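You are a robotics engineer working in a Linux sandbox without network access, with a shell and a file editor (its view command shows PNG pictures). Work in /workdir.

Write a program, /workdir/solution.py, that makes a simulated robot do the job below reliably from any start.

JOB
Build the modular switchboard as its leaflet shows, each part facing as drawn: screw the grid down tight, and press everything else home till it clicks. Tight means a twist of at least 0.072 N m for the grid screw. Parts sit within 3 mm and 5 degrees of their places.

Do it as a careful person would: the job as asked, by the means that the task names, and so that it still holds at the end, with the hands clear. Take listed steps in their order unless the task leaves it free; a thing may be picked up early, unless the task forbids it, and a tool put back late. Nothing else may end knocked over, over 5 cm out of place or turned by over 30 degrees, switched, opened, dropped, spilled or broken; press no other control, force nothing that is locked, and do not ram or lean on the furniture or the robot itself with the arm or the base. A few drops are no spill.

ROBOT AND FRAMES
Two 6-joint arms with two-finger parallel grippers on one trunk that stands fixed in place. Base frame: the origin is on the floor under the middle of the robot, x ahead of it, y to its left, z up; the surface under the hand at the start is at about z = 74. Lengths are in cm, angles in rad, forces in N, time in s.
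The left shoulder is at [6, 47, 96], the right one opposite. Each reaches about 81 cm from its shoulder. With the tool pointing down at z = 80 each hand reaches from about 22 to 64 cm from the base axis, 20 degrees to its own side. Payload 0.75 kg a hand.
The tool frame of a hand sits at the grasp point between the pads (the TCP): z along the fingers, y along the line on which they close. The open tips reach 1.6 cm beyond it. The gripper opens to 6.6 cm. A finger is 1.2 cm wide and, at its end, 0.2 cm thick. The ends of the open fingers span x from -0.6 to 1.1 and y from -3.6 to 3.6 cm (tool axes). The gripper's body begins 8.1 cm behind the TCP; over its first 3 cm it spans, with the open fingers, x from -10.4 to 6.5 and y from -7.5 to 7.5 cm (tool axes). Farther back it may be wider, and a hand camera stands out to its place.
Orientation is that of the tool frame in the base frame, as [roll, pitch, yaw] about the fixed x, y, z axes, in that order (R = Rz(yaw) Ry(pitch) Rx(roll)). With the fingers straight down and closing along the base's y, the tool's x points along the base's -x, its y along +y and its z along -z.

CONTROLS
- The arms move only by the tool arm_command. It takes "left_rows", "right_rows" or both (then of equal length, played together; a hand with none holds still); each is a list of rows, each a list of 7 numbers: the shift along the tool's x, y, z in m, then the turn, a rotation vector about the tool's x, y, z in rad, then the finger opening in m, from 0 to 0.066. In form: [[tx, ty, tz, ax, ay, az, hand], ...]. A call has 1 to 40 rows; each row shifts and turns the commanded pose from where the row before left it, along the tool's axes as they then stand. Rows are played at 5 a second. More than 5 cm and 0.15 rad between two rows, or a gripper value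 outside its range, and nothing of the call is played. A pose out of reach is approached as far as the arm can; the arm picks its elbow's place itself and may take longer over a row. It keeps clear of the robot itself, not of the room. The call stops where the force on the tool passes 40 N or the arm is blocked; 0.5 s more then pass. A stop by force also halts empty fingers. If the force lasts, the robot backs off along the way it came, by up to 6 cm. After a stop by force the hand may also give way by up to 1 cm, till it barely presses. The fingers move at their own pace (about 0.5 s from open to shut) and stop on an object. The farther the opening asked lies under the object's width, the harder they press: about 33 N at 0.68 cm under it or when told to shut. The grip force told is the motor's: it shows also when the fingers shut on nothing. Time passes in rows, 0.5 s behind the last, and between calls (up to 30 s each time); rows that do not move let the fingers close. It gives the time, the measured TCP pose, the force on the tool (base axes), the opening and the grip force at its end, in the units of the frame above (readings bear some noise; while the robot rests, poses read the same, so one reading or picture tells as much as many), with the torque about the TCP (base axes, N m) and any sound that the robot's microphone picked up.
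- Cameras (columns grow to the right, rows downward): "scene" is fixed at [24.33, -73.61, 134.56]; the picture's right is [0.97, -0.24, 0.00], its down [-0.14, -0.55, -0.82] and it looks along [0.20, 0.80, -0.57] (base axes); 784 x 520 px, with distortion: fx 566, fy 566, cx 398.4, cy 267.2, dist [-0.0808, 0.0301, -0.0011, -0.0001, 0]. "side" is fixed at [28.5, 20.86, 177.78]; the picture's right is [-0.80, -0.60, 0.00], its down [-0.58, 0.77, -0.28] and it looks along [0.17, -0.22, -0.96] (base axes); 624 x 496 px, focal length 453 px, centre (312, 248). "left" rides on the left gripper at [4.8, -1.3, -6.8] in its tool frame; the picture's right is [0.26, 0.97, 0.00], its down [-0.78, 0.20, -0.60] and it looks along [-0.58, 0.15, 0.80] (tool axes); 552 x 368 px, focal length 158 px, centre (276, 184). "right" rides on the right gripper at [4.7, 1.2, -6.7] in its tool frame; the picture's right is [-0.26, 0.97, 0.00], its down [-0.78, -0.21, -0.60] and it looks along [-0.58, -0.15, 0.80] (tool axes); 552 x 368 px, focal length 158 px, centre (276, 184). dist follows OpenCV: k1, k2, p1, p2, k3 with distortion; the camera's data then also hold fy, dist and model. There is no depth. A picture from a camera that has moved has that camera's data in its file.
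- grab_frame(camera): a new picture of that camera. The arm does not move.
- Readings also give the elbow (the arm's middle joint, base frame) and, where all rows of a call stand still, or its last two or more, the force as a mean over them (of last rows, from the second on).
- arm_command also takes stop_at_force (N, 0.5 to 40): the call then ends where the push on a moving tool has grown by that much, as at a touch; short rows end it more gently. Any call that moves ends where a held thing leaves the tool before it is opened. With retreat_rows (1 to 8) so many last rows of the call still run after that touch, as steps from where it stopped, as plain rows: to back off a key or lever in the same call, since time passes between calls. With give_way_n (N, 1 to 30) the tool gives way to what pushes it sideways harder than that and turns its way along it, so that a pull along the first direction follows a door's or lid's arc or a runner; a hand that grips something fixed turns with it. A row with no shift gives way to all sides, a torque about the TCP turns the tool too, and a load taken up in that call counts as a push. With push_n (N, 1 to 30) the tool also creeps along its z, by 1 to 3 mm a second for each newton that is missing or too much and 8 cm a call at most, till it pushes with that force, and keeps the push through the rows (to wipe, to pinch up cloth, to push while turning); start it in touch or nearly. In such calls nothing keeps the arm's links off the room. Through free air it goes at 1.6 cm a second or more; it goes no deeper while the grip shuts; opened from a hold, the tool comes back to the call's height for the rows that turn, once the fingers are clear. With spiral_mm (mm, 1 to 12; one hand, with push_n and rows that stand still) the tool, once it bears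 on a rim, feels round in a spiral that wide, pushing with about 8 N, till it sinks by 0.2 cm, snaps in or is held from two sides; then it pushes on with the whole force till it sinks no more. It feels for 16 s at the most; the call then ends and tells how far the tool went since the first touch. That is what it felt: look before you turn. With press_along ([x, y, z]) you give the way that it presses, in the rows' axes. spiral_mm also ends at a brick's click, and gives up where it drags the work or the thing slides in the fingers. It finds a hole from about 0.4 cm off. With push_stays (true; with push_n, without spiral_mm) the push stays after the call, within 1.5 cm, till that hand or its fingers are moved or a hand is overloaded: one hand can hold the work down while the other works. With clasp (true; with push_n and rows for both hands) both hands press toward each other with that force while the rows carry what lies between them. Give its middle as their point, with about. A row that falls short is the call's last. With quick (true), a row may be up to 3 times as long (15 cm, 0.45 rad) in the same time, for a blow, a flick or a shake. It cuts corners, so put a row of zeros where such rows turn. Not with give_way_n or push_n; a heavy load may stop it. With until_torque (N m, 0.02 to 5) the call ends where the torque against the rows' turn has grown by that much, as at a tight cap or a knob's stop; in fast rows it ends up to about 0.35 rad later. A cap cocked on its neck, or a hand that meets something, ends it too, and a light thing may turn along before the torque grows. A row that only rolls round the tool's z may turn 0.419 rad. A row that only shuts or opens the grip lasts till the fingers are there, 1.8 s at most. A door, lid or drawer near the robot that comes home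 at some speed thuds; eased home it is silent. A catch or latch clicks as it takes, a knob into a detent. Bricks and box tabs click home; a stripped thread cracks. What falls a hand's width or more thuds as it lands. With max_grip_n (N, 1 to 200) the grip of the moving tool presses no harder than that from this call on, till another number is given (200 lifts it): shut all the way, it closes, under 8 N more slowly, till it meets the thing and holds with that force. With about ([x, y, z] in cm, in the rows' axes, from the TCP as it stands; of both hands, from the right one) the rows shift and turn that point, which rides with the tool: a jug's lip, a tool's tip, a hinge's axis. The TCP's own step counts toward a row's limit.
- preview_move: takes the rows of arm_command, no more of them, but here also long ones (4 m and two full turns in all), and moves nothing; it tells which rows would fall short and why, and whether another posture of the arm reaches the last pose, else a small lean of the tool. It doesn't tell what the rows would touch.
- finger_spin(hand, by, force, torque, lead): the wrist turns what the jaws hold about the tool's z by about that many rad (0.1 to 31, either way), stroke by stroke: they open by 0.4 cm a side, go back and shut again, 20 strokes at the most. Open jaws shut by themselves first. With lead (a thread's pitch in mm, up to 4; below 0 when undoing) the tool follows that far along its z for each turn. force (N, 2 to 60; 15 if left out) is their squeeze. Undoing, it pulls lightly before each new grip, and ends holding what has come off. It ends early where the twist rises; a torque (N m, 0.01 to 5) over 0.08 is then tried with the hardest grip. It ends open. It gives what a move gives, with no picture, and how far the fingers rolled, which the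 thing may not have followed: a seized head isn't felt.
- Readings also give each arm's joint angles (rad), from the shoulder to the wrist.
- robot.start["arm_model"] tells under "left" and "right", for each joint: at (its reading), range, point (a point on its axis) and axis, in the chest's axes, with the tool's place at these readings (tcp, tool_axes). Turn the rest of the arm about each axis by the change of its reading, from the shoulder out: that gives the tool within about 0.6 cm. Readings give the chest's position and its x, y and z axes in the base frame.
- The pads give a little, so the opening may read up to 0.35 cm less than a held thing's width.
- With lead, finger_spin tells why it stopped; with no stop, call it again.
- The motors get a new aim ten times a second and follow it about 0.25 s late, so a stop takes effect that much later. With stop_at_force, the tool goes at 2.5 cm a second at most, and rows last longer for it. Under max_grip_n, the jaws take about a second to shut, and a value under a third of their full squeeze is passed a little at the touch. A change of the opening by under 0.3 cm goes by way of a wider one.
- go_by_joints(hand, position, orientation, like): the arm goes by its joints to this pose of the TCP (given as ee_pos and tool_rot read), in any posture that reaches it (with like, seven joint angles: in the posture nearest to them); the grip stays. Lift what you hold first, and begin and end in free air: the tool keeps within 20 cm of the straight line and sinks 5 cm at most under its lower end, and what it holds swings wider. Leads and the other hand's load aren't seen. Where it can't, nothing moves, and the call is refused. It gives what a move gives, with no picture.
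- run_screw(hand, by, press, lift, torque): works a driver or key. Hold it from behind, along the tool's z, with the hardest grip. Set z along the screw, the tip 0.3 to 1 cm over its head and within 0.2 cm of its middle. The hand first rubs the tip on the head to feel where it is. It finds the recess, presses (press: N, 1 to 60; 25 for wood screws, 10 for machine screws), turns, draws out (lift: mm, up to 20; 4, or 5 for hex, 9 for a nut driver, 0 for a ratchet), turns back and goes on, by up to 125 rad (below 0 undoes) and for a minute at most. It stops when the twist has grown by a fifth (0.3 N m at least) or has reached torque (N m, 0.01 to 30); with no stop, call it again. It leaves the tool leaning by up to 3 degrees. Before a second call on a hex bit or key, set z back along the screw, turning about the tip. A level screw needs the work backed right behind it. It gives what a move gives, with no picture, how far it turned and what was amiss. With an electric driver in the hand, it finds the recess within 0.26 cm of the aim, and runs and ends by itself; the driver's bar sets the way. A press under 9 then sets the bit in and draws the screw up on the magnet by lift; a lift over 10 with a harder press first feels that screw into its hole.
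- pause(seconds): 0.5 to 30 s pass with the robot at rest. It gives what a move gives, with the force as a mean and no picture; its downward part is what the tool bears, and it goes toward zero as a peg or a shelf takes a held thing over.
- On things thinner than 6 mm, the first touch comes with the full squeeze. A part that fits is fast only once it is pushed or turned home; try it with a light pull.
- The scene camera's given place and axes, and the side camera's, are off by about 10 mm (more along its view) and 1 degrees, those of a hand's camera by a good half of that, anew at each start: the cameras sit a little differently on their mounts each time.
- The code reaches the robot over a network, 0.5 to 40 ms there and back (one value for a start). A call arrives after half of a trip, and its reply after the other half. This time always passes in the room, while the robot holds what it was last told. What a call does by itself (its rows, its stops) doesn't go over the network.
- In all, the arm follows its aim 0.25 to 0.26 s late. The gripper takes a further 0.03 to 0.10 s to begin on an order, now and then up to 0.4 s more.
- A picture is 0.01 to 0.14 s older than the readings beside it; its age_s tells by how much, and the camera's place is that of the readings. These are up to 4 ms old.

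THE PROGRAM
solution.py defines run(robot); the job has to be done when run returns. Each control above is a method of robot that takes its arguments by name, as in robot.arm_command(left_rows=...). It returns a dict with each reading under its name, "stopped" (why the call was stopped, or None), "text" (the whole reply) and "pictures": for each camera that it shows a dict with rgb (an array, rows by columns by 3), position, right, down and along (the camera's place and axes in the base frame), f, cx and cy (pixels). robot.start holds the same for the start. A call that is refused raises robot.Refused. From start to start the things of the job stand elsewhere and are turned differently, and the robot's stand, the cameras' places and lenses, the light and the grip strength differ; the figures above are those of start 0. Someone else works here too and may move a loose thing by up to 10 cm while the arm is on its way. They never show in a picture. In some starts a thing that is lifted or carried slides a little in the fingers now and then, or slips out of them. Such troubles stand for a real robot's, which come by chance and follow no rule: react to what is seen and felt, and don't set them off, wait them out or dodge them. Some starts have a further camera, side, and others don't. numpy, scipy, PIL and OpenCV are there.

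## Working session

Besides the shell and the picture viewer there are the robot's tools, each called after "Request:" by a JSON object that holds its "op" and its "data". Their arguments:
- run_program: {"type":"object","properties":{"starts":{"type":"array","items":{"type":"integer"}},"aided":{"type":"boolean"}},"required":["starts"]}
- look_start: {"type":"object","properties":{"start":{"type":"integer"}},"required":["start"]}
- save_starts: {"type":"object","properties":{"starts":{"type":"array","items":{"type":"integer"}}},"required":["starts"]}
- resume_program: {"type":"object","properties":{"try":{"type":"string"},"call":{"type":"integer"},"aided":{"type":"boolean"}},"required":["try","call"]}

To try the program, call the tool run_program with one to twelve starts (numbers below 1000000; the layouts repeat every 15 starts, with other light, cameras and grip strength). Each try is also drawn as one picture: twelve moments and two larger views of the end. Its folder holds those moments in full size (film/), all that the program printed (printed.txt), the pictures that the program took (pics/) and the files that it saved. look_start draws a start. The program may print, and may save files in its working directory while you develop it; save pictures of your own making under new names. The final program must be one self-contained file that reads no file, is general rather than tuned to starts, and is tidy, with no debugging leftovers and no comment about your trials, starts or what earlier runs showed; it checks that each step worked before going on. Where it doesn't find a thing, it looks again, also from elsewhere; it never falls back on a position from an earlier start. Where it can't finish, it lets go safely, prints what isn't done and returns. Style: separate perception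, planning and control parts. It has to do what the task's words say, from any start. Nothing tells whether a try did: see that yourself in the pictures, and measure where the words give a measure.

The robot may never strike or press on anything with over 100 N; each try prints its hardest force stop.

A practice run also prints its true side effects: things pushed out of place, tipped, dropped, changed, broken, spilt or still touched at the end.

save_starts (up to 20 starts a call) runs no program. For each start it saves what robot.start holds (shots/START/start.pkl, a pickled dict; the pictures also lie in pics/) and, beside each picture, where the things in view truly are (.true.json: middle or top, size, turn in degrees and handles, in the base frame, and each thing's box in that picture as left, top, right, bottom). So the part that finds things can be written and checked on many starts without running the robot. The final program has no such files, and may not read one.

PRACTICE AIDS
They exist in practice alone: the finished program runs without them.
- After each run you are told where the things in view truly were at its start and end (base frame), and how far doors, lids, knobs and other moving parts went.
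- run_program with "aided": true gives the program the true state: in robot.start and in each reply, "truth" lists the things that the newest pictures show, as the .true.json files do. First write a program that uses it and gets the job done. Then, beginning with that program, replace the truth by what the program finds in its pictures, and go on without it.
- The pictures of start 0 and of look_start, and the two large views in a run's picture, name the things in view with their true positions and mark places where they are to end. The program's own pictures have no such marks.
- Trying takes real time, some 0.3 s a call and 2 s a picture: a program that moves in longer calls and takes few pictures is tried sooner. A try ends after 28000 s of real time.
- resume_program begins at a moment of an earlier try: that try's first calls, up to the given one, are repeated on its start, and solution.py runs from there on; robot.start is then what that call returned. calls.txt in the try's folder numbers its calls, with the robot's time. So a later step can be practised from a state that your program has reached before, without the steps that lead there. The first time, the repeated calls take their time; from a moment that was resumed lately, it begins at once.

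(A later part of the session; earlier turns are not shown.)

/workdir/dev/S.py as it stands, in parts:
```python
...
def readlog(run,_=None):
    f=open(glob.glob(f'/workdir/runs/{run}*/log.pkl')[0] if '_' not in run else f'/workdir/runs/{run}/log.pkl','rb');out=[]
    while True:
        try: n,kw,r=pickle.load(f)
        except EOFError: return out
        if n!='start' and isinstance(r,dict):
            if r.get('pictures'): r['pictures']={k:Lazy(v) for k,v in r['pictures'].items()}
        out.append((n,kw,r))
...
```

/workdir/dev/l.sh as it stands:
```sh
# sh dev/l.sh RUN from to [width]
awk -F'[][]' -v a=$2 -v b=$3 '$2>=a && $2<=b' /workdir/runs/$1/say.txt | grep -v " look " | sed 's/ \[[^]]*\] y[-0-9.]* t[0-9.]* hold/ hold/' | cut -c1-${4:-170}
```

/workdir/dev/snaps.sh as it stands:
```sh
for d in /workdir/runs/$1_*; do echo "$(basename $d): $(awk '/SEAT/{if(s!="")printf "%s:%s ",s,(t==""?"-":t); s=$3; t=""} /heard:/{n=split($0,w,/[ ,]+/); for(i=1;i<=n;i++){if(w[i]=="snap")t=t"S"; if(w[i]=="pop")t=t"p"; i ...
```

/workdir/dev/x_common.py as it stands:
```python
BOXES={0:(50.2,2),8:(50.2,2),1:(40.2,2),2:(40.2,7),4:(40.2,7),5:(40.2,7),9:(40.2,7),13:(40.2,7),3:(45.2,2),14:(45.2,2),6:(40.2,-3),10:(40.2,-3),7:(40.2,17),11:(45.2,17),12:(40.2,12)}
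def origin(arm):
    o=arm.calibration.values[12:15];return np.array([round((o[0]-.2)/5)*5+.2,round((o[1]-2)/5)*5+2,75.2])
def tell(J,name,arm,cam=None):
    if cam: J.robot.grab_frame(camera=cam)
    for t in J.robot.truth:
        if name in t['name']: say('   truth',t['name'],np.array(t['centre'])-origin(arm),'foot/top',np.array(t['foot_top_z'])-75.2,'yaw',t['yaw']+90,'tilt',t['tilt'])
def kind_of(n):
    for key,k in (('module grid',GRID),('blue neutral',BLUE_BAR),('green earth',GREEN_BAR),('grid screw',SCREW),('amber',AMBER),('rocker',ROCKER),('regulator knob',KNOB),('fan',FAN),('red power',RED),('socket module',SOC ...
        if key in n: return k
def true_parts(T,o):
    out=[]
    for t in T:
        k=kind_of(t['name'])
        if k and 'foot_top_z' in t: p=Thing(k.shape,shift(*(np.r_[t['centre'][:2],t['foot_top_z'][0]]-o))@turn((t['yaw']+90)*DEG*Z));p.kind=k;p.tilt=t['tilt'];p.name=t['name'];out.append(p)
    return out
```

```bash
cd /workdir && cat src/e_control.py && grep -n "def recognise" -A62 src/c_perception.py
```

```text
# ======================================================================================
# Control
# ======================================================================================


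def camera_pose(shot):
    pose = shift(*shot["position"])
    pose[:3, :3] = Rotation.from_matrix(np.array([shot["right"], shot["down"], shot["along"]]).T).as_matrix()
    return pose


class Arm:
    """Moves one arm in the work frame, and makes up for the sag and the friction of its soft joints."""

    SAG = np.array([0, -11.2, -7.6, -7, -2.4, 0]) / 1000
    FRICTION = np.array([2, 4.5, 4, 3.3, 3.4, 3.2]) / 1000
    LOAD_FRICTION = np.array([0, 5.7, 4, 0, 2, 0]) / 1000
    STIFFNESS = np.array([4, 4, 4, 1, 4, 1]) * 10_000  # in N cm for each rad

    def __init__(self, robot, side, on_reply):
        self.robot, self.side, self.on_reply = robot, side, on_reply
        self.linkage = Linkage(robot.start, side)
        self.read(robot.start)
        mount = inverse(self.linkage.pose(self.q)) @ camera_pose(robot.start["pictures"][side])
        self.calibration = Calibration(self.linkage, mount)
        self.aim = self.q  # what the motors were last told; None where the robot has changed that by itself
        self.way = self.q[None]  # the joint angles along its latest move
        self.trim = np.zeros(6)
        self.opening = WIDEST
        self.load = None  # what the hand holds, placed in the tool's frame
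        self.holds = []  # the poses in which to expect it there
        self.purchase = None  # the pose in which it was meant to be held

    def read(self, reply):
        pose = shift(*reply[self.side + "_ee_pos"])
        pose[:3, :3] = Rotation.from_euler("xyz", reply[self.side + "_tool_rot"]).as_matrix()
        self.linkage.posture = -1 if reply[self.side + "_joint angles"][5] < 0 else 1
        self.q = self.linkage.joints(pose)
        self.width = reply[self.side + "_width"]
        self.force, self.torque = (np.array(reply[self.side + name]) for name in ("_contact_force", "_ft_torque"))
        self.stopped = reply.get("stopped")
        self.reply = reply  #dbg

    @property
    def tool(self):
        return self.calibration.tool(self.q)

    @property
    def wake(self):
        """The tool's pose a moment before it came to rest."""
        return self.calibration.tool(self.way[max(length(self.way - self.q).argmin() - 2, 0)])

    @property
    def rest(self):
        """A pose on the arm's own side, out of the other arm's way."""
        return self.calibration.base @ shift(*self.linkage.shoulder + [29, 0, 10]) @ FINGERS_DOWN

    def station(self, bend):
        """Joint angles with room for the wrist to bend up or down like this, on the way from the shoulder to the box."""
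        outward = -apply(self.calibration.base, self.linkage.shoulder)
        return np.array([self.linkage.sense * np.arctan2(outward[1], outward[0]), 0, 2.06, 0, bend, 0])

    @property
    def slide(self):
        """How far the load has slid out from between the pads."""
        return (apply(inverse(self.load.pose), PAD) - apply(inverse(self.purchase), PAD))[2]

    def twist_about(self, point):
        """The torque on the tool about the upright through the point, in N m."""
        return (self.torque + np.cross(self.tool[:3, 3] - point, self.force) / 100)[2]

    def body(self):
        """Points on the hand and on what it holds, with their margins."""
        points, margins = hand_points(max(self.width, self.opening), self.calibration.mount)
        if self.load:
            held = apply(self.load.pose, self.load.shape.surface())
            points, margins = np.r_[points, held], np.r_[margins, np.zeros(len(held))]
        return points, margins

    def aims(self, joints):
        """The aims that draw the joints through these angles; the first one only takes up the slack."""
        at, aims = self.q, []
        for q in joints:
            levers = self.linkage.weight_levers(q)
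            pull = np.clip((q - at) / 0.001, -1, 1)
            lead = self.trim + self.SAG * levers + pull * (self.FRICTION + self.LOAD_FRICTION * abs(levers))
            aims += [q + lead] if aims else [at + lead, q + lead]
            at = np.where(abs(pull) < 1, at, q)
        return aims

    def play(self, steps, **options):
        """Sends rows for these steps in the tool's axes."""
        rows = [[*np.round(np.divide(step, [100, 100, 100, 1, 1, 1]), 7).tolist(), self.opening / 100] for step in steps]
        for first in range(0, len(rows), 40):
            try:
                self.on_reply(self.robot.arm_command(**{self.side + "_rows": rows[first:first + 40]}, **options))
            except self.robot.Refused as refusal:
                self.aim = None
                raise Failure("the robot refused a move") from refusal
            if self.stopped:
                self.aim = None
                return

    def follow(self, tools):
        """Runs through the tool poses, one in each row."""
        self.follow_joints(self.calibration.joints(np.array(tools)))

    def follow_joints(self, joints):
        self.way = np.array([self.q, *joints])
        self.steer(self.aims(joints))

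    def steer(self, aims):
        """Gives the motors these aims, one in each row."""
        if self.aim is None:
            self.settle(self.tool, learn=False)
        steps = []
        for before, after in itertools.pairwise(map(self.linkage.pose, [self.aim, *aims])):
            step = difference(inverse(before) @ after, shift())
            count = int(max(length(step[:3]) / 4.9, length(step[3:]) / 0.149)) + 1
            steps += [np.r_[apply(turn(-step[3:] * i / count), step[:3]), step[3:]] / count for i in range(count)]
        self.aim = aims[-1]
        self.play(steps)
        if self.stopped:
            raise Failure("the arm was stopped on its way")

    def settle(self, goal, learn=True):
        """Goes the last millimetres to a pose, by an aim that does not build on earlier ones."""
        aim = self.aims([self.calibration.joints(goal)])[-1]
        pose = self.linkage.pose(aim)
        try:
            self.on_reply(self.robot.go_by_joints(hand=self.side, position=pose[:3, 3].tolist(),
                                                  orientation=Rotation.from_matrix(pose[:3, :3]).as_euler("xyz").tolist(),
                                                  like=np.insert(aim, 2, 0).tolist()))
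            self.aim = self.q if self.stopped else aim
        except self.robot.Refused:
            self.aim = self.q if self.aim is None else self.aim
            self.follow([goal])
        if learn and length(goal[:3, 3] - self.tool[:3, 3]) < 0.4:
            self.trim = np.clip(self.trim + 0.15 * (self.calibration.joints(goal) - self.q), -0.008, 0.008)

    def insist(self, goal):
        """Settles at a pose; where the tool stops short of it, it is aimed past it."""
        self.settle(goal)
        aim = goal
        for _ in range(2):
            if 0.15 < length(goal[:3, 3] - self.tool[:3, 3]) < 0.7:
                aim = nudged(aim, 0.7 * difference(goal, self.tool))
                self.settle(aim, learn=False)

    def go(self, goal, pace=1.0):
        self.follow(sweep(self, self.tool, goal, pace))

    def travel(self, goal, things):
        self.follow(route(self, goal, things))
        self.settle(goal)

    def move_joints(self, goal):
        """Turns all joints evenly to these angles."""
        self.follow_joints(np.linspace(self.q, goal, int(abs(goal - self.q).max() / 0.09) + 2)[1:])

    def grip(self, opening, rows=3, **options):
        self.opening = float(np.clip(opening, 0, WIDEST))
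        self.play(np.zeros((rows, 6)), **options)

    def push(self, goal, force):
        """Presses down towards a pose, and lets up. Each joint is aimed ahead by what it yields, so nothing is dragged."""
        pose, motion = self.linkage.motion(self.q)
        bend = force * (lever(pose[:3, :3] @ PAD) @ motion)[2] / self.STIFFNESS
        self.steer(self.aims([self.calibration.joints(goal)])[-1] - np.outer([0, 0, 0.25, 0.5, 0.75, 1, 1, 1, 1, 0.5, 0], bend))

    def roll(self, angle, rate=0.4, **options):
        """Turns the last joint alone."""
        if self.aim is None:
            self.settle(self.tool, learn=False)
        count = int(abs(angle) / rate) + 1
        self.aim = self.aim + self.linkage.sense * angle * np.eye(6)[5]
        self.play([np.eye(6)[5] * angle / count] * count, **options)

    def picture(self):
        shot = self.robot.grab_frame(camera=self.side)["pictures"][self.side]
        return Picture(shot, self.q, self.width, self.calibration.mount, self.calibration.camera(self.q)[0])
481:def recognise(pictures, part, others):
482-    """Looks for a known part within a few millimetres of its pose. Gives a mark, and the part as it is seen."""
483-    best = 0.0, None
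484-    for x, y in ((0, 0), (0, 0.5), (0, -0.5), (0.5, 0), (-0.5, 0)):
485-        mark, seen = examine(pictures, part.kind, shift(x, y) @ part.pose, others, habit=0.1)
486-        if mark > best[0] + 0.04:
487-            best = mark, seen
488-        if best[0] > 0.95:
489-            break
490-    return best
491-
492-
493-def overlap(part, others):
494-    core = apply(part.pose, (part.shape.surface() + part.shape.surface().mean(0)) / 2)
495-    return any(other.distance(core).min() < 0 or part.distance(apply(other.pose, other.shape.centres)).min() < 0
496-               for other in others)
497-
498-
499-def can_rest(part, things):
500-    """Whether something bears the part, and nothing else takes up its room."""
501-    footprint = apply(part.pose, part.shape.surface())
502-    footprint[:, 2] = footprint[:, 2].min()
503-    return min(thing.distance(footprint).min() for thing in things) < 0.3 and not overlap(part, things)
504-
505-
506-def find_parts(pictures, kinds, areas, things, least):
507-    """Finds parts of these kinds, each at most as often as it is listed, that rest on the areas (low, high, z)."""
508-    found, fields = [], {}
509-    for _, group in itertools.groupby(sorted(kinds, key=lambda k: -k.shape.radius), lambda k: k.shape.radius > 2.5):
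510-        wanted, marked, known = list(group), [], [*things, *found]
511-        for kind, area in itertools.product(dict.fromkeys(wanted), range(len(areas))):
512-            low, high, z = np.subtract(areas[area][0], 4), np.add(areas[area][1], 4), areas[area][2]
513-            rest, outlines = (lying_poses(kind)[0], 1) if kind is DRIVER else (shift(), kind.outlines)
514-            height, points, ways = top_outline(kind.shape, rest)
515-            if (area, height) not in fields:
516-                fields[area, height] = edge_field(pictures, low, high, z + height, known)
517-            count = int(np.clip(np.prod(high - low) / 60, 4, 14))
518-            for place, yaw in outline_matches(fields[area, height], points, ways, 2 * np.pi / outlines, count):
519-                if (place > 3).all() and (place < high - low - 3).all():
520-                    marked.append(examine(pictures, kind, shift(*low + place, z) @ turn(yaw * Z) @ rest, known))
521-        for mark, part in sorted(marked, key=lambda entry: -entry[0]):
522-            if mark > 0.4: part.mark = mark  #dbg
523-            if mark > least and part.kind in wanted and can_rest(part, [*things, *found]):
524-                wanted.remove(part.kind)
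525-                found.append(part)
526-    return found
527-
528-
529-def ground_under(points, things):
530-    """The points, set down from high above onto the things."""
531-    sky, low = 1e5 * Z, points * [1, 1, 0] + TABLE_Z * Z
532-    fractions = np.minimum(np.min([thing.meets(sky, low) for thing in things], 0), 1)
533-    return sky + fractions[:, None] * (low - sky)
534-
535-
536-def rested(kind, pose, things):
537-    """The pose, set level on what bears it if it is nearly so."""
538-    for rest in (shift(), *lying_poses(kind)[:1]):
539-        if abs(tilt_of(pose) - tilt_of(rest)) < 0.4 / kind.shape.radius:
540-            hinge = unit(np.cross(Z, pose[:3, 2])) * (tilt_of(rest) - tilt_of(pose))
541-            level = nudged(pose @ shift(*kind.shape.middle), np.r_[0, 0, 0, hinge]) @ shift(*-kind.shape.middle)
542-            feet = apply(level, kind.shape.edges[:, 0])
543-            gap = (feet - ground_under(feet, things))[:, 2].min()
```

```bash
cd /workdir && grep FAILURE runs/068*/say.txt | grep -v "start9[89]" | cut -c1-170; sh dev/snaps.sh 068 | cut -c1-220; grep -n "FITTINGS = " -B12 -A12 src/b_models.py
```

```text
runs/068_start101/say.txt:[179] FAILURE the blue neutral bar or a part beside it lies otherwise than it seemed
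runs/068_start101/say.txt:[253] FAILURE the socket or a part beside it lies otherwise than it seemed
runs/068_start101/say.txt:[1585] FAILURE the regulator knob does not sit in its place
runs/068_start90/say.txt:[231] FAILURE the fingers missed the blue neutral bar
runs/068_start90/say.txt:[276] FAILURE the blue neutral bar is not where it was
runs/068_start90/say.txt:[578] FAILURE the grid screw has shifted in the fingers
runs/068_start90/say.txt:[1700] FAILURE the cream blank has shifted in the fingers
runs/068_start93/say.txt:[482] FAILURE the grid screw has shifted in the fingers
runs/068_start93/say.txt:[1035] FAILURE the amber indicator or a part beside it lies otherwise than it seemed
runs/068_start94/say.txt:[924] FAILURE the white rocker switch is not where it was
runs/068_start95/say.txt:[165] FAILURE the green earth bar is not where it was
runs/068_start95/say.txt:[1015] FAILURE something keeps the hand from the white rocker switch
runs/068_start95/say.txt:[1221] FAILURE the grey bell push or a part beside it lies otherwise than it seemed
runs/068_start95/say.txt:[1225] FAILURE the grey bell push or a part beside it lies otherwise than it seemed
runs/068_start96/say.txt:[1070] FAILURE the white rocker switch has shifted in the fingers
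runs/068_start96/say.txt:[1204] FAILURE the white rocker switch has shifted in the fingers
runs/068_start96/say.txt:[1439] FAILURE the white rocker switch has shifted in the fingers
runs/068_start97/say.txt:[972] FAILURE the amber indicator has shifted in the fingers
runs/068_start97/say.txt:[1348] FAILURE the white rocker switch has shifted in the fingers
runs/068_start97/say.txt:[1408] FAILURE something keeps the hand from the grey bell push
runs/068_start97/say.txt:[1569] FAILURE the cover plate does not sit in its place
runs/068_start97/say.txt:[1570] FAILURE no hand can take the cover plate where it lies
068_start100: 0:- 1:S 2:S 3:- 4:- 5:- 6:- 7:- 8:- 9:- 10:S 11:S 12:S 13:S 14:S 15:S 16:S 17:S 18:S 19:S 20:S 21:SpS
068_start101: 0:- 1:S 2:S 3:- 4:- 5:- 6:- 7:- 8:- 9:- 10:S 11:S 12:S 13:S 14:S 15:S 16:S 17:S 18:S 19:S 20:S 21:S
068_start90: 0:- 1:S 2:S 3:- 4:- 5:- 6:- 7:- 8:- 9:- 10:S 11:S 12:S 13:S 14:S 15:S 16:S 17:S 18:S 19:S 20:S 21:SpS
068_start91: 0:- 1:S 2:S 3:- 4:- 5:- 6:- 7:- 8:- 9:- 10:S 11:S 12:S 13:S 14:S 15:S 16:S 17:S 18:S 19:S 20:S 21:SpS
068_start92: 0:- 1:S 2:SpS 3:- 4:- 5:- 6:- 7:- 8:- 9:- 10:S 11:S 12:S 13:S 14:S 15:S 16:S 17:S 18:S 19:S 20:S 21:S
068_start93: 0:- 1:S 2:S 3:- 4:- 5:- 6:- 7:- 8:- 9:- 10:S 11:S 12:S 13:S 14:S 15:S 16:S 17:S 18:S 19:S 20:S 21:S
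068_start94: 0:- 1:S 2:S 3:- 4:- 5:- 6:- 7:- 8:- 9:- 10:S 11:S 12:S 13:S 14:S 15:S 16:S 17:S 18:S 19:S 20:S 21:SpS
068_start95: 0:- 1:S 2:S 3:- 4:- 5:- 6:- 7:- 8:- 9:- 10:S 11:S 12:S 13:S 14:S 15:S 16:S 17:S 18:S 19:S 20:S 21:pSS
068_start96: 0:- 1:S 2:S 3:- 4:- 5:- 6:- 7:- 8:- 9:- 10:S 11:S 12:S 13:S 14:S 15:S 16:S 17:S 18:S 19:S 20:S 21:S
068_start97: 0:- 1:S 2:S 3:- 4:- 5:- 6:- 7:- 8:- 9:- 10:S 11:S 12:S 13:S 14:S 15:S 16:S 17:S 18:S 19:S 20:S 21:pSS
068_start98: 0:- 1:S 2:S 3:- 4:- 5:- 6:- 7:
068_start99: 0:- 1:S 2:S 3:- 4:- 5:
141-BENCH = Shape(
142-    [((MAT_X[0], MAT_Y[0], 0), (MAT_X[0], MAT_Y[1], 0)), ((MAT_X[1], MAT_Y[0], 0), (MAT_X[1], -10, 0)),
143-     ((TABLE_FRONT, -60, TABLE_Z), (TABLE_FRONT, 40, TABLE_Z))] + [((MAT_X[0], y, 0), (17, y, 0)) for y in MAT_Y],
144-    span(MAT_X, MAT_Y, (TABLE_Z, 0)) + span((TABLE_FRONT, 28), (-90, 43), (-5, TABLE_Z)))
145-
146-RACK_TOP, HOLDER_FLOOR = 2.2, 0.5
147-CHOCKS = both(lambda s: block(0.65, 4.6, 0, 0.9, 8.65 * s) + block(4.1, 0.65, 0, 0.9, 0, 11.9 * s))
148-RACK_PLACES = [(-4, 27, RACK_TOP), (11.6, 27, RACK_TOP)]
149-RACKS = both(lambda s: sum((block(5.8, 1.0, 0, z, x, y + 8.5 * s) for x, y, z in RACK_PLACES), []))
150-DRIVER_REST = sum((block(0.3, 0.6, 0, 0.8, x, y) for x in (13.4, 17.2) for y in (-6.5, 8.07)), [])
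151-HOLDER = block(1.0, 3.0, 0, HOLDER_FLOOR, 15.7, -30.4) + both(lambda s: block(0.3, 3.0, 0, 1.3, 15.7 + 0.7 * s, -30.4))
152-PEGS = sum((drum(0.25, FLOOR, FLOOR + 0.8, x, y) for x in (-BAR_X, BAR_X) for y in (-PEG_Y, PEG_Y)), [])
153:FITTINGS = Shape(solids=CHOCKS + RACKS + DRIVER_REST + HOLDER + PEGS)
154-
155-ROOM = Shape(solids=span((MAT_X[1] - 0.2, 22), (-90, 43), (0, 2.1)) + span((21, 28), (-90, 43), (0, 4.5))
156-             + span((27, 35), (-120, 90), (0, 90)) + span((-12, 20), (-62, -42.6), (TABLE_Z, 1.3))
157-             + span((-12, 20), (-100, -62), (0, 8)) + span((20, 28), (-100, -55), (0, 36))
158-             + sum((span((20.9 + 0.6 * step, 28), (-21, 21), (4, 9 + 5 * step)) for step in range(6)), []))
159-CLUTTER = Shape(solids=span((TABLE_FRONT, MAT_X[1]), (-42, 42), (0, 4.5)))  # where any loose part may stand
160-SNAG = Shape(solids=drum(0.3, -1.5, 0.1))
161-STAND = Shape(solids=span((-30, 18.5), (-62, 62), (60, 83.5)))
162-
163-WIDEST = 6.6
164-FINGERTIP = np.array([0.34, 0.0, 1.63])
165-PAD = FINGERTIP - 0.5 * Z
```

```bash
cd /workdir && grep -n "PLAN driver" -A9 runs/068_start98/say.txt | head -40 | cut -c1-220; echo; for r in runs/068_start90 runs/067_start83 runs/06[4-6]*_start{60,68,75,53,45}; do [ -f $r/say.txt ] && { echo $r; grep -n "PLAN driver" -A5 $r/say.txt | grep -E "PLAN|at |held" | head -3 | cut -c1-220; }; done
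```

```text
325:[792] PLAN driver 3.83 [15.24 -9.69 0.67] [[-0.91 0. -0.42] [17.74 0. 9.04]] [0.5 1.15 0.74 0.18 0.72 1.8 ]
326-[796] confirm screwdriver 0.72 <28 -5 2|-0.0 0.0 1.0> 0.0
327-[799] confirm screwdriver 0.76 <-20 18 0|-0.0 0.0 -1.4> 0.0
328-[801] ! w 4.49 stopped (left hand): the force on the tool passed its limit at 40 N (the readings are from after the stop)
329-[801] at <-40 -32 81|0.3 0.5 -1.1> [-3. 3.2 2.3]
330-[801] lost screwdriver [15.32 -9.55 0.69] y5.1 t87.0
331-[801] FAILURE something keeps the hand from the screwdriver
332-[805] look left 0.67 125 130 <-2 0 -3|0.0 -0.1 -0.0>
333-[808] look left 0.64 162 167 <3 -1 -5|-0.0 0.1 -0.0>
334-[811] look left 0.68 173 185 <1 -1 -4|-0.1 0.1 0.1>

runs/068_start90
321:[825] PLAN driver 3.53 [15.34 -9.69 0.63] [[-0.87 0. -0.5 ] [17.23 0. 10.53]] [0.44 1.15 0.72 0.41 0.77 1.67]
324-[838] at <2 4 16|-0.0 -0.1 -0.2> [-0.1 1. 3.2]
325-[841] held 52 64 <-9 -19 2|0.1 -1.2 -0.5> w 3.04
runs/067_start83
321:[811] PLAN driver 4.7 [15.17 -9.64 0.76] [[-0.94 0. -0.34] [18.66 0. 7.6 ]] [0.53 1.15 0.72 0.04 0.75 1.93]
324-[822] at <-3 -21 28|0.1 -0.1 -0.1> [-6.2 2.4 4.3]
325-[825] held 52 57 <-3 -22 -8|0.1 -0.8 -0.6> w 3.05
runs/064_start60
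307:[822] PLAN driver 4.26 [15.26 -9.65 0.64] [[-0.91 0. -0.42] [17.74 0. 9.04]] [0.48 1.13 0.75 0.26 0.71 1.79]
310-[835] at <1 -2 16|0.1 0.1 -0.1> [-11.4 5.5 4.7]
311-[838] held 49 65 <-20 -5 34|-0.0 -2.0 -0.2> w 3.07
runs/064_start68
226:[661] PLAN driver 4.86 [15.08 -9.69 0.8 ] [[-0.91 0. -0.42] [18.01 0. 9.17]] [0.49 1.14 0.75 0.21 0.71 1.75]
229-[672] at <5 -12 35|-0.1 -0.2 0.1> [-4. 1.1 7.4]
230-[675] held 39 49 <24 3 -73|-0.0 0.9 0.2> w 3.07
```

```bash
cd /workdir && grep -h "confirm grid screw" runs/06[5-8]*/say.txt | cut -c1-100 | awk '{print}' | sort -k5 -n | head -40; sed -n 163,215p src/b_models.py; grep -n "^DRIVER\|^HANDLE" -A3 src/b_models.py
```

```text
[430] confirm grid screw 0.0
[573] confirm grid screw 0.0
[861] confirm grid screw 0.0
[530] confirm grid screw 0.1 <-54 -3 -0|0.0 -0.1 0.0> 0.0
[1007] confirm grid screw 0.17 <-11 -10 -2|0.2 -1.9 1.1> 0.0
[497] confirm grid screw 0.5 <0 -3 -0|-0.0 -0.0 -0.0> 0.0
[500] confirm grid screw 0.55 <-2 1 0|0.1 -0.0 0.0> 0.0
[607] confirm grid screw 0.58 <-1 1 1|0.0 -0.6 0.5> 0.0
[406] confirm grid screw 0.6 <7 7 -1|-0.0 -0.1 0.0> 0.0
[604] confirm grid screw 0.6 <-6 8 -1|0.7 1.7 2.3> 0.0
[414] confirm grid screw 0.61 <12 -2 0|0.0 0.0 0.0> 0.0
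[420] confirm grid screw 0.61 <-15 20 -0|0.0 0.0 -0.0> 0.0
[415] confirm grid screw 0.63 <-7 47 -0|0.0 -0.0 -0.0> 0.0
[455] confirm grid screw 0.63 <8 -15 -3|-1.8 -3.0 1.1> 0.0
[403] confirm grid screw 0.64 <3 11 0|-0.1 -0.1 -0.0> 0.0
[554] confirm grid screw 0.65 <2 -2 0|-0.0 0.0 -0.0> 0.0
[542] confirm grid screw 0.66 <-1 -3 -2|-0.2 -0.1 -1.6> 0.0
[690] confirm grid screw 0.66 <11 1 -1|-4.7 -0.3 1.8> 0.0
[305] confirm grid screw 0.67 <-7 -3 -1|-0.0 -0.1 0.0> 0.0
[482] confirm grid screw 0.67 <11 -2 1|0.0 -0.0 0.0> 0.0
[377] confirm grid screw 0.68 <-3 -2 -0|0.1 -0.0 0.0> 0.0
[435] confirm grid screw 0.69 <2 8 0|-0.1 -0.1 -0.0> 0.0
[638] confirm grid screw 0.69 <-0 -5 -0|-0.0 -0.1 -0.0> 0.0
[403] confirm grid screw 0.71 <5 5 -0|0.0 0.0 -0.0> 0.0
[417] confirm grid screw 0.71 <-3 -7 -0|-0.0 -0.0 0.0> 0.0
[282] confirm grid screw 0.72 <-5 2 -0|0.1 0.0 0.0> 0.0
[491] confirm grid screw 0.72 <0 3 -0|-0.0 0.0 0.0> 0.0
[667] confirm grid screw 0.72 <-11 2 -0|-1.4 -0.7 0.0> 0.0
[8] confirm grid screw 0.72 <2 -3 -0|0.1 0.1 0.0> 0.0
[432] confirm grid screw 0.73 <7 3 1|-0.1 -0.1 -0.0> 0.0
[452] confirm grid screw 0.73 <-2 -1 -1|-0.4 -0.3 1.1> 0.0
[302] confirm grid screw 0.74 <-2 6 -0|-0.0 -0.1 0.0> 0.0
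[31] confirm grid screw 0.74 <4 37 0|0.0 0.0 -0.0> 0.0
[438] confirm grid screw 0.74 <2 2 0|-0.0 -0.1 0.0> 0.0
[461] confirm grid screw 0.74 <-11 -8 -0|0.1 -0.1 0.0> 0.0
[309] confirm grid screw 0.75 <2 -3 -0|-0.0 0.0 -0.0> 0.0
[413] confirm grid screw 0.75 <0 13 -0|-0.0 -0.0 -0.0> 0.0
[417] confirm grid screw 0.75 <0 -1 -0|-0.0 -0.0 -0.0> 0.0
[424] confirm grid screw 0.75 <-6 5 -0|0.0 -0.0 -0.0> 0.0
[464] confirm grid screw 0.75 <-2 1 -0|-0.0 -0.0 -0.0> 0.0
WIDEST = 6.6
FINGERTIP = np.array([0.34, 0.0, 1.63])
PAD = FINGERTIP - 0.5 * Z
FINGER_SECTIONS = np.array([  # z, x from, x to, y from and y to beyond the half opening; tool axes
    [1.63, -0.14, 0.82, 0.0, 0.18], [-2.0, -1.44, 1.55, 0.36, 1.77], [-2.8, -1.72, 1.72, 0.44, 2.5],
    [-3.5, -2.0, 1.9, 0.5, 3.0], [-4.5, -2.33, 2.06, 0.6, 3.1], [-6.0, -2.4, 2.1, 0.7, 3.0],
    [-8.1, -2.4, 2.1, 0.7, 3.0]])


def finger_corners(opening):
    """Corners by finger and cross-section, in tool axes."""
    return np.array([[[(x, side * (opening / 2 + y), z) for x in (x0, x1) for y in (y0, y1)]
                      for z, x0, x1, y0, y1 in FINGER_SECTIONS] for side in (-1, 1)])


def finger_edges(opening, eye):
    """The straight edges that outline the fingers for a camera at the eye, in tool axes."""
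    edges = []
    for side, corners in zip((-1, 1), finger_corners(opening)):
        edges.append((corners[0, 3], corners[1, 3]))
        if opening / 2 - side * eye[1] > 0.9:
            edges += [(corners[0, 0], corners[4, 0]), (corners[0, 0], corners[0, 2])]
    return edges


def finger_sections(heights):
    return np.array([np.interp(-heights, -FINGER_SECTIONS[:, 0], column) for column in FINGER_SECTIONS.T])


def finger_distance(points, opening):
    """From points in tool axes to the nearer finger; below zero inside it."""
    _, x0, x1, y0, y1 = finger_sections(points[..., 2])
    x, y = points[..., 0], abs(points[..., 1]) - opening / 2
    gaps = np.stack([np.maximum(x0 - x, x - x1), np.maximum(y0 - y, y - y1), points[..., 2] - FINGERTIP[2]], -1)
    return length(np.maximum(gaps, 0)) + np.minimum(gaps.max(-1), 0)


def hand_points(opening, mount):
    """Points on the hand's surface in tool axes, and the room that each should have to spare."""
    sections = finger_sections(np.array([1.63, 1.2, 0.7, 0.1, -0.6, -1.3, -2.0, -2.8, -3.5, -4.5, -6.0])).T
    points = [lattice(np.linspace(x0, x1, 3), side * (opening / 2 + np.array([y0, y1])), [z])
              for z, x0, x1, y0, y1 in sections for side in (-1, 1)]
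    points += [lattice([-2.7, 0, 3], np.linspace(-1, 1, 7) * max(5.3, opening / 2 + 4.2), [-8.1, -11]),
               lattice([-3.5, 3.5], [-3.5, 3.5], [-15, -19, -23]),
               lattice([-10.4, -8, -6], [-2.3, 0, 2.3], [-9.5, -13.5]),
               mount[:3, 3] + lattice([-0.6, 0.6, 1.8], [-1.2, 0, 1.2], [0.5, -2])]
    points = np.concatenate(points)
    return points, np.interp(-points[:, 2], [-1, 4.5, 8], [0, 0.08, 0.7])


# Colours of level faces, as logarithms against the mat (lightness, red over blue, green over both), and their leeway.
WHITE = (0.95, 0.48, 0.00, 0.18, 0.09, 0.04)
CREAM = (0.83, 0.70, 0.05, 0.20, 0.10, 0.04)
150:DRIVER_REST = sum((block(0.3, 0.6, 0, 0.8, x, y) for x in (13.4, 17.2) for y in (-6.5, 8.07)), [])
151-HOLDER = block(1.0, 3.0, 0, HOLDER_FLOOR, 15.7, -30.4) + both(lambda s: block(0.3, 3.0, 0, 1.3, 15.7 + 0.7 * s, -30.4))
152-PEGS = sum((drum(0.25, FLOOR, FLOOR + 0.8, x, y) for x in (-BAR_X, BAR_X) for y in (-PEG_Y, PEG_Y)), [])
153-FITTINGS = Shape(solids=CHOCKS + RACKS + DRIVER_REST + HOLDER + PEGS)
--
327:HANDLE = 15.5  # from the screwdriver's tip to where the fingers hold it
328:DRIVER = Kind("screwdriver", Shape(
329-    circle(0.25, 1.55) + circle(1.25, 12.75) + circle(1.6, 18.75),
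330-    drum(0.25, 0.4, 10.3) + drum(1.26, 10.7, 12.75) + drum(1.45, 13.4, 14.2) + drum(1.6, 14.8, 19.4)
331-    + block(0.05, 0.05, 0, 0.4) + block(0.85, 0.85, 10.3, 20.4)),
--
334:DRIVER_LYING = shift(z=1.45) @ turn(-87 * DEG * X) @ shift(z=-HANDLE)
335:DRIVER_RESTING = shift(15.3, HANDLE - 9.7) @ DRIVER_LYING
336-ROWS = {ROW_X: [AMBER, ROCKER, ROCKER, ROCKER, FAN], -ROW_X: [RED, SOCKET, BLANK, ROCKER, BELL]}
337-MODULES = sum(ROWS.values(), [])
338-
```

```bash
cd /workdir && cat dev/S.py | head -40; cat > /tmp/a.py <<'E'
from dev.S import *
L=readlog('068_start98')
import numpy as np
for i,e in enumerate(L):
    r=e['reply'] if isinstance(e,dict) and 'reply' in e else None
    if i==0: print(type(e), e.keys() if isinstance(e,dict) else [type(x) for x in e]); break
E
python3 - < /tmp/a.py; grep -n "^ *[0-9]* .*\(79[6-9]\|80[01]\)\.[0-9]" runs/068_start98/calls.txt | head -20 | cut -c1-160
```

```text
import sys,pickle,json,glob,time,linecache
sys.path.insert(0,'/workdir')
from dev.build import build
from dev.mont import mont
_src=build();open('/tmp/built.py','w').write(_src)
exec(compile(_src,'/tmp/built.py','exec'))
class Lazy(dict):
    def __getitem__(s,k):
        v=dict.__getitem__(s,k)
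        return cv2.imdecode(v,1) if k=='rgb' and v.ndim<3 else v
def readlog(run,_=None):
    f=open(glob.glob(f'/workdir/runs/{run}*/log.pkl')[0] if '_' not in run else f'/workdir/runs/{run}/log.pkl','rb');out=[]
    while True:
        try: n,kw,r=pickle.load(f)
        except EOFError: return out
        if n!='start' and isinstance(r,dict):
            if r.get('pictures'): r['pictures']={k:Lazy(v) for k,v in r['pictures'].items()}
        out.append((n,kw,r))
def overlay(pic,things,others=(),sc=2,fingers=False):
    im=cv2.resize(np.clip(pic.rgb,0,255).astype(np.uint8),None,fx=sc,fy=sc,interpolation=cv2.INTER_CUBIC)
    if fingers: cv2.drawContours(im,cv2.findContours(cv2.resize(pic.fingers.astype(np.uint8),None,fx=sc,fy=sc),cv2.RETR_LIST,1)[0],-1,(255,0,255),1)
    for t in things:
        for u in pic.project(edge_points(pic,t,[o for o in (*things,*others) if o is not t],4)[0]): cv2.circle(im,tuple(np.round(((u+.5)*sc-.5)*16).astype(int)),14,(0,255,255),-1,cv2.LINE_AA,4)
    return im
def P4(p,R):
    T=np.eye(4);T[:3,:3]=R;T[:3,3]=p;return T
exec(open('/workdir/dev/x_common.py').read())
class Stub:
    def __init__(s,st): s.start=st
def replay(run,n=None,cal=None):
    """pictures of a run with the calibration applied; each has .other (tool of the other arm), .truth, .call"""
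    LG=readlog(run);cal=cal or (f'/workdir/runs/{run}/cal.pkl' if n is None else None)
    st=LG[0][2] if n is None else pickle.load(open(f'/workdir/shots/{n}/start.pkl','rb'));A={s:Arm(Stub(st),s,[]) for s in('left','right')};out=[]
    for a,c in zip(A.values(),pickle.load(open(cal or f'/workdir/dev/cal{n}.pkl','rb'))):
        c['linkage']=a.linkage;a.calibration.__dict__.update(c)
    for i,(name,kw,r) in enumerate(LG):
        if isinstance(r,str): continue
        if name!='grab_frame':
            for a in A.values(): a.read(r)
        elif kw['camera'] in A:
<class 'tuple'> [<class 'str'>, <class 'dict'>, <class 'dict'>]
611:611 797.2 s arm_command
612:612 798.4 s arm_command
613:613 801.5 s arm_command
614:614 801.5 s grab_frame
```

```bash
cd /workdir && cat > /tmp/a.py <<'E'
from dev.S import *
import numpy as np
np.set_printoptions(precision=2,suppress=True,linewidth=200)
for run,t0,t1 in (('068_start98',795,803),('068_start90',828,841),('067_start83',814,825),('064_start68',664,675)):
    L=readlog(run);print(run)
    for i,(n,kw,r) in enumerate(L):
        if isinstance(r,dict) and 'clock' in r and t0<r['clock']<t1:
            print(i,n,len(kw.get('left_rows',[])),round(r['clock'],1),r['left_ee_pos'],r['left_contact_force'],r['left_width'],r.get('stopped') and 'STOP')
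E
python3 - < /tmp/a.py
```

```text
068_start98
610 arm_command 14 795.9 [50.1, 11.24, 81.26] [-0.9, 0.5, 8.8] 0.78 None
611 arm_command 3 797.2 [50.1, 11.17, 81.29] [-8.5, 5.2, 5.4] 1.38 None
612 arm_command 3 798.4 [50.15, 11.09, 82.55] [2.4, -1.9, -3.6] 1.38 None
613 arm_command 13 801.5 [50.32, 10.98, 83.21] [6.6, -5.2, -0.1] 1.38 None
615 go_by_joints 0 802.6 [50.22, 11.27, 82.18] [1.9, -0.6, 2.1] 1.38 None
068_start90
475 arm_command 0 828.3 [34.56, 46.88, 106.12] [-0.3, 0.1, 0.0] 3.71 None
476 arm_command 0 829.4 [34.57, 46.88, 106.12] [-0.2, -0.5, 0.0] 3.71 None
477 arm_command 0 832.5 [34.57, 46.88, 106.12] [-0.6, 0.1, 0.0] 3.71 None
479 go_by_joints 0 833.6 [34.57, 46.88, 106.12] [-0.5, 0.1, 0.0] 3.71 None
480 go_by_joints 0 834.3 [34.57, 46.88, 106.12] [0.6, 0.2, 0.7] 3.71 None
481 go_by_joints 0 835.0 [34.57, 46.88, 106.12] [-0.4, 0.1, 0.5] 3.71 None
482 arm_command 0 836.4 [34.57, 46.88, 106.11] [-0.7, 0.4, 0.2] 3.71 None
483 arm_command 0 839.6 [34.57, 46.89, 106.11] [-0.1, -0.2, 0.1] 3.71 None
067_start83
568 arm_command 3 814.1 [50.44, 11.06, 83.17] [-8.1, 6.5, -0.4] 1.4 None
570 go_by_joints 0 815.1 [50.4, 11.13, 82.77] [6.0, -4.7, 0.9] 1.4 None
571 go_by_joints 0 815.8 [50.27, 11.21, 81.51] [1.5, -0.7, 2.1] 1.4 None
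572 go_by_joints 0 816.6 [50.32, 11.19, 81.41] [-3.8, 4.1, 1.6] 1.4 None
573 arm_command 3 817.9 [50.36, 11.22, 81.41] [-5.8, 5.0, 1.6] 0.78 None
574 arm_command 14 821.2 [50.32, 11.19, 81.34] [-7.0, 6.2, 0.7] 0.78 None
575 arm_command 3 822.5 [50.23, 11.05, 81.32] [-5.7, 4.9, 0.4] 1.38 None
576 arm_command 3 823.6 [50.26, 10.98, 82.71] [-0.2, -1.4, -3.9] 1.38 None
064_start68
497 arm_command 30 666.5 [50.36, 11.17, 82.97] [-0.6, -1.4, 2.3] 2.64 None
498 go_by_joints 0 667.2 [50.23, 11.22, 83.09] [8.9, -6.3, -2.8] 2.64 None
500 go_by_joints 0 668.3 [50.27, 11.24, 82.75] [1.4, -1.3, 1.7] 2.64 None
501 go_by_joints 0 669.0 [50.21, 11.22, 81.77] [2.2, -0.8, 1.8] 2.64 None
502 arm_command 3 670.4 [50.18, 11.21, 81.68] [3.6, -3.1, 7.3] 0.78 None
503 arm_command 14 673.7 [50.05, 11.12, 81.62] [-7.0, 5.9, 1.5] 0.78 None
```

```bash
cd /workdir && cat > /tmp/a.py <<'E'
from dev.S import *
import numpy as np
np.set_printoptions(precision=2,suppress=True,linewidth=200)
for run in ('068_start98','068_start90','067_start83','064_start68'):
    L=readlog(run);print(run)
    k=next(i for i,(n,kw,r) in enumerate(L) if i>300 and isinstance(r,dict) and 'left_width' in r and 3.9<r['left_width']<4.6 and r['left_ee_pos'][0]>62 and r['left_ee_pos'][2]<80)
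    for i,(n,kw,r) in list(enumerate(L))[k-1:k+12]:
        if isinstance(r,dict) and 'left_ee_pos' in r and n!='grab_frame':
            print(i,n,len(kw.get('left_rows',[])),round(r['clock'],1),r['left_ee_pos'],r['left_contact_force'],r['left_width'],r.get('stopped') and 'STOP', np.array(kw.get('position',[])))
E
python3 - < /tmp/a.py
```

```text
068_start98
797 arm_command 4 1007.2 [64.2, 11.75, 78.37] [-9.0, 4.5, 1.6] 4.14 None []
798 go_by_joints 0 1008.0 [64.24, 11.68, 78.27] [-9.9, 5.6, 1.1] 4.14 None [64.68 11.38 79.44]
800 arm_command 5 1009.7 [64.8, 11.56, 77.56] [-28.5, 17.0, 17.0] 4.37 None []
801 go_by_joints 0 1010.6 [64.85, 11.57, 77.64] [-3.0, 3.2, 2.3] 4.49 STOP [65.93 11.69 78.11]
802 arm_command 6 1012.4 [65.29, 11.39, 83.37] [2.7, -1.0, -3.4] 4.07 None []
803 arm_command 13 1015.6 [62.28, 14.54, 91.71] [-0.4, -0.3, 1.5] 6.58 None []
804 go_by_joints 0 1016.3 [62.16, 14.6, 90.35] [-11.1, 5.0, -0.6] 6.58 None [62.37 14.29 91.4 ]
806 arm_command 7 1018.4 [58.98, 11.61, 91.32] [7.9, -3.9, 0.0] 6.58 None []
807 go_by_joints 0 1019.1 [59.1, 11.75, 91.65] [3.2, -1.5, -2.6] 6.58 None [59.55 11.63 94.76]
068_start90
830 arm_command 4 1269.2 [64.97, 12.78, 79.08] [-9.5, 3.7, 1.9] 4.13 None []
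831 go_by_joints 0 1269.9 [65.12, 12.81, 79.07] [-10.5, 4.7, 2.0] 4.13 None [65.61 12.69 80.15]
832 go_by_joints 0 1270.6 [64.98, 12.9, 78.73] [11.8, -4.9, -2.9] 4.13 None [65.76 12.66 81.86]
833 go_by_joints 0 1271.3 [64.97, 12.86, 78.81] [12.1, -5.5, -4.1] 4.13 None [65.75 12.53 82.  ]
835 arm_command 4 1272.9 [65.71, 12.79, 77.66] [-11.5, 4.7, 3.4] 4.15 None []
836 go_by_joints 0 1273.6 [65.94, 12.83, 77.65] [-8.6, 2.7, 2.0] 4.13 None [66.35 12.59 78.72]
837 go_by_joints 0 1274.3 [65.84, 12.83, 77.63] [11.2, -5.0, -2.7] 4.11 None [66.3  12.32 80.44]
838 go_by_joints 0 1275.1 [65.77, 12.85, 77.66] [-0.1, 1.0, 3.2] 4.08 None [65.81 12.52 78.22]
839 arm_command 5 1276.8 [65.73, 12.84, 77.62] [-6.5, 3.2, 4.0] 3.04 None []
840 arm_command 3 1278.0 [65.48, 12.93, 78.8] [9.6, -4.0, -5.3] 3.04 None []
067_start83
816 arm_command 4 1089.4 [64.32, 12.08, 78.59] [-9.0, 5.9, 1.7] 4.13 None []
817 go_by_joints 0 1090.1 [64.18, 12.19, 78.33] [2.9, -2.3, 1.8] 4.13 None [64.46 12.   79.26]
819 arm_command 4 1091.7 [64.9, 11.95, 77.31] [-10.9, 6.5, 3.2] 4.13 None []
820 go_by_joints 0 1092.4 [64.97, 11.95, 77.3] [3.6, -2.6, 9.7] 4.13 None [65.25 12.1  77.75]
821 go_by_joints 0 1093.1 [64.93, 11.93, 77.32] [-10.0, 4.0, 3.5] 4.1 None [65.5  12.23 78.08]
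822 go_by_joints 0 1093.9 [64.92, 11.96, 77.32] [-6.2, 2.4, 4.3] 4.1 None [65.37 12.48 77.61]
823 arm_command 5 1095.6 [64.99, 12.06, 77.23] [1.7, -1.9, 5.2] 3.05 None []
824 arm_command 3 1096.7 [65.04, 12.15, 78.72] [10.7, -6.3, -4.0] 3.05 None []
826 arm_command 24 1102.5 [45.69, 34.91, 78.01] [0.3, 0.1, 1.5] 3.05 None []
827 go_by_joints 0 1103.3 [45.65, 34.85, 77.88] [-5.1, 0.9, 0.7] 3.05 None [46.25 34.65 78.46]
064_start68
666 arm_command 4 882.9 [64.33, 12.07, 78.37] [-10.7, 5.4, 2.0] 4.15 None []
667 go_by_joints 0 883.6 [64.48, 12.07, 78.3] [-10.0, 5.4, 1.0] 4.15 None [65.05 11.95 79.47]
669 arm_command 4 885.1 [65.33, 11.95, 77.21] [-13.6, 5.8, 5.6] 4.15 None []
670 go_by_joints 0 885.9 [65.38, 11.94, 77.16] [0.0, 0.4, 8.0] 4.19 None [65.55 11.97 77.52]
671 go_by_joints 0 886.6 [65.37, 11.95, 77.15] [3.0, -0.3, 9.9] 4.15 None [65.4  12.02 77.22]
672 go_by_joints 0 887.4 [65.3, 11.93, 77.18] [-4.0, 1.1, 7.4] 4.03 None [65.25 12.27 76.91]
673 arm_command 5 889.1 [65.18, 11.98, 76.94] [-1.8, 0.2, 7.1] 3.07 None []
674 arm_command 3 890.2 [64.98, 12.06, 78.25] [11.9, -6.0, -5.5] 3.07 None []
676 arm_command 22 895.6 [45.84, 34.96, 77.61] [0.7, -0.8, 2.2] 3.07 None []
677 go_by_joints 0 896.3 [45.69, 34.8, 77.7] [5.5, 0.1, -4.0] 3.07 None [46.12 34.54 79.03]
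```

```bash
cd /workdir && grep -n "^def examine" -B32 -A28 src/c_perception.py; grep -n "^def snaps" -A22 dev/S.py dev/x_common.py | cut -c1-200; grep -n "^def zoom\|^def sheet" -A6 dev/S.py dev/x_common.py | cut -c1-220; sh dev/l.sh 068_start99 405 425 150
```

```text
422-    points, ways = apply(pose, points)[shown], np.array(ways)[shown]
423-    height = np.percentile(points[:, 2], 55, method="nearest")
424-    level = abs(points[:, 2] - height) < 0.3
425-    return round(height, 2), points[level, :2] @ [1, 1j], ways[level] @ [1, 1j]
426-
427-
428-def outline_matches(field, points, ways, sector, count):
429-    """The places (from the field's corner) and the yaws within the sector at which an outline lies best."""
430-    radius = abs(points).max()
431-    stride = 4 if radius > 8 else 1
432-    cell = stride * CELL
433-    field = field.reshape(len(field) // stride, stride, -1, stride).mean((1, 3))
434-    half = int(radius / cell) + 3
435-    yaws = np.linspace(0, sector, int(sector * radius / (2.5 * cell)) + 1, endpoint=False)
436-    best, best_yaw = np.full(field.shape, -1.0, np.float32), np.zeros(field.shape)
437-    for yaw in yaws:
438-        spots, pattern = points * np.exp(1j * yaw) / cell, np.zeros((2 * half + 1,) * 2, np.complex64)
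439-        np.add.at(pattern, tuple(np.round([spots.real, spots.imag]).astype(int) + half), -ways ** 2 * np.exp(2j * yaw))
440-        match = sum(cv2.filter2D(np.ascontiguousarray(of(field)), -1, np.ascontiguousarray(of(pattern)),
441-                                 borderType=cv2.BORDER_CONSTANT) for of in (np.real, np.imag)) / len(points)
442-        best, best_yaw = np.maximum(best, match), np.where(match > best, yaw, best_yaw)
443-    peaks = np.argwhere((best == cv2.dilate(best, np.ones((13, 13)))) & (best > 0.2 / stride ** 0.5))
444-    peaks = peaks[np.argsort(-best[tuple(peaks.T)])[:count]]
445-    return [(peak * cell + (cell - CELL) / 2, best_yaw[tuple(peak)]) for peak in peaks]
446-
447-
448-def nearest_pictures(pictures, thing, count):
449-    points = apply(thing.pose, thing.shape.surface())
450-    worth = np.array([p.shows(points).mean() / length(p.eye - points.mean(0)) ** 2 for p in pictures])
451-    return [pictures[i] for i in np.argsort(-worth)[:count] if worth[i] > max(0.25 * worth.max(), 3e-4)]
452-
453-
454:def examine(pictures, kind, pose, others, habit=0.0):
455-    """Fits a part of this kind near the pose and turns it the right way round. Gives it with a mark of about 1.
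456-
457-    The habit is by how much another way round must look better than the given one.
458-    """
459-    pictures = nearest_pictures(pictures, Thing(kind.shape, pose), 6)
460-    turns = kind.turns(kind.outlines)[:kind.outlines // kind.symmetry]
461-    if min(colour_miss(pictures, Part(kind, pose @ t), others) for t in turns) > 0.66:
462-        return 0.0, None
463-    tilt = 0.01 if tilt_of(pose) < 0.05 or kind is DRIVER else 0.1
464-    scale = pictures[0].focal / length(pictures[0].eye - pose[:3, 3])
465-    reaches = [reach for reach in (9, 6, 4) if reach < scale * (0.3 + 0.04 * kind.shape.radius)] + [3, 2]
466-    about_foot = lever(-HANDLE * pose[:3, 2] * (kind is DRIVER))
467-    covariance = about_foot @ spread(0.3, 0.3, 0.04 + tilt, tilt, tilt, 0.1) @ about_foot.T
468-    fits = [locate(pictures, Thing(kind.shape, pose @ shift(z=along)), covariance, reaches, others)
469-            for along in ((0, 0.8, -0.8, 1.6) if kind is DRIVER else (0,))]
470-    pose = max(fits, key=lambda fit: fit.share).pose
471-    unhidden = sum(len(edge_points(picture, Thing(kind.shape, pose), [])[0]) for picture in pictures)
472-    marked = []
473-    for t in turns:
474-        fit = locate(pictures, Thing(kind.shape, pose @ t), covariance / 4, [2], others)
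475-        part = Part(kind, fit.pose)
476-        part.evidence = FACING_SIGNS[kind](pictures, part, others) if kind in FACING_SIGNS and tilt_of(pose) < 0.5 else 0.0
477-        marked.append((fit.found / max(fit.sought + 3, 0.75 * unhidden) + 0.25 - colour_miss(pictures, part, others), part))
478-    return max(marked, key=lambda entry: entry[0] + 0.1 * entry[1].evidence + habit * (entry is marked[0]))
479-
480-
481-def recognise(pictures, part, others):
482-    """Looks for a known part within a few millimetres of its pose. Gives a mark, and the part as it is seen."""
dev/S.py:163:def snaps(run,tag=None,calls=None):
dev/S.py-164-    """(call, tag, builder, picture, extra) as dumped by snap() in a run"""
dev/S.py-165-    LG=readlog(run);f=open(f'/workdir/runs/{run}/snaps.pkl','rb')
dev/S.py-166-    while True:
dev/S.py-167-        try: i,t,blob=pickle.load(f)
dev/S.py-168-        except EOFError: return
dev/S.py-169-        if (tag and t!=tag) or (calls is not None and i not in calls): continue
dev/S.py-170-        R=Replayer(LG,i-1);u=pickle.Unpickler(io.BytesIO(blob));u.persistent_load=lambda k:R if k=='robot' else None if k=='none' else eval(k);J,x=u.load()
dev/S.py-171-        p=J.arm.picture();p.raw=LG[i][2]['pictures'][J.arm.side]['rgb'];p.truth=R.truth;p.origin=origin(J.arm);R.i-=1
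dev/S.py-172-        yield i,t,J,p,x
dev/S.py-173-def helds(kind=None):
dev/S.py-174-    for d in pickle.load(open('/workdir/dev/held.pkl','rb')):
dev/S.py-175-        if kind is None or d['kind']==kind.name:
dev/S.py-176-            raw=cv2.imdecode(d['png'],1);p=Picture(dict(rgb=raw,f=d['f'],cx=276,cy=184),None,d['w'],d['mount'],d['camera']);p.raw=raw
dev/S.py-177-            p.__dict__.update({k:d[k] for k in('run','call','holds','pose','purchase','side','true')});p.kind={'screwdriver':DRIVER,'socket':SOCKET}.get(d['kind']) or kind_of(d['kind']);y
dev/S.py-178-def cal_pictures(LG,side):
dev/S.py-179-    """arm (with mount learnt) and the list of (reply, grab reply) of its pictures from find_box on"""
dev/S.py-180-    a=Arm(Stub(LG[0][2]),side,set());L=[];last=None
dev/S.py-181-    for n,kw,r in LG[1:]:
dev/S.py-182-        if isinstance(r,str): continue
dev/S.py-183-        if n!='grab_frame': last=r
dev/S.py-184-        elif kw['camera']==side:
dev/S.py-185-            r=copy.deepcopy(r)
dev/S.py:67:def zoom(pic,things,centre,half=45,sc=4,others=(),gamma=1):
dev/S.py-68-    u=pic.project(np.array(centre,float));M=np.array([[sc,0,(half-u[0])*sc],[0,sc,(half-u[1])*sc]])
dev/S.py-69-    im=cv2.warpAffine(getattr(pic,'raw',None) if hasattr(pic,'raw') else np.clip(pic.rgb,0,255).astype(np.uint8),M,(int(2*half*sc),int(2*half*sc)),flags=cv2.INTER_CUBIC)
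dev/S.py-70-    if gamma!=1: im=(255*(im/255.)**gamma).astype(np.uint8)
dev/S.py-71-    for t in things:
dev/S.py-72-        for v in pic.project(edge_points(pic,t,[o for o in (*things,*others) if o is not t],3)[0]): cv2.circle(im,tuple(np.round((M@[*v,1])*16).astype(int)),14,(0,255,255),-1,cv2.LINE_AA,4)
dev/S.py-73-    return im
--
dev/S.py:112:def sheet(ims,cols,name='v/a.png'):
dev/S.py-113-    ims=list(ims)+[0*ims[0]]*(-len(ims)%cols)
dev/S.py-114-    cv2.imwrite('/workdir/'+name,np.vstack([np.hstack(ims[i:i+cols]) for i in range(0,len(ims),cols)])[...,::-1])
dev/S.py-115-def label(im,s):
dev/S.py-116-    im=np.ascontiguousarray(im);cv2.putText(im,str(s),(2,11),0,.38,(0,0,0),3,cv2.LINE_AA);cv2.putText(im,str(s),(2,11),0,.38,(255,255,0),1,cv2.LINE_AA);return im
dev/S.py-117-def fitted(n):
dev/S.py-118-    out=[]
[409] slack 0.75
[411] SEAT 5 fit the grid screw call 411 t 564.1
[411] PLAN grid screw [16.99 -35.65 -0.02] y-0.0 t0.0 right 10.33 True tool [16.74 -35.21 2.75] y-60.0 t42.0 [-0.25 8.56 6.42] y60.0 t42.0
[415] confirm grid screw 0.63 <-7 47 -0|0.0 -0.0 -0.0> 0.0
[420] confirm grid screw 0.61 <-15 20 -0|0.0 0.0 -0.0> 0.0
[422] at <2 -3 -7|0.1 -0.2 -0.1> [8.2 5. -3.3]
[423] width 0.0
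[425] FAILURE the fingers missed the grid screw
```

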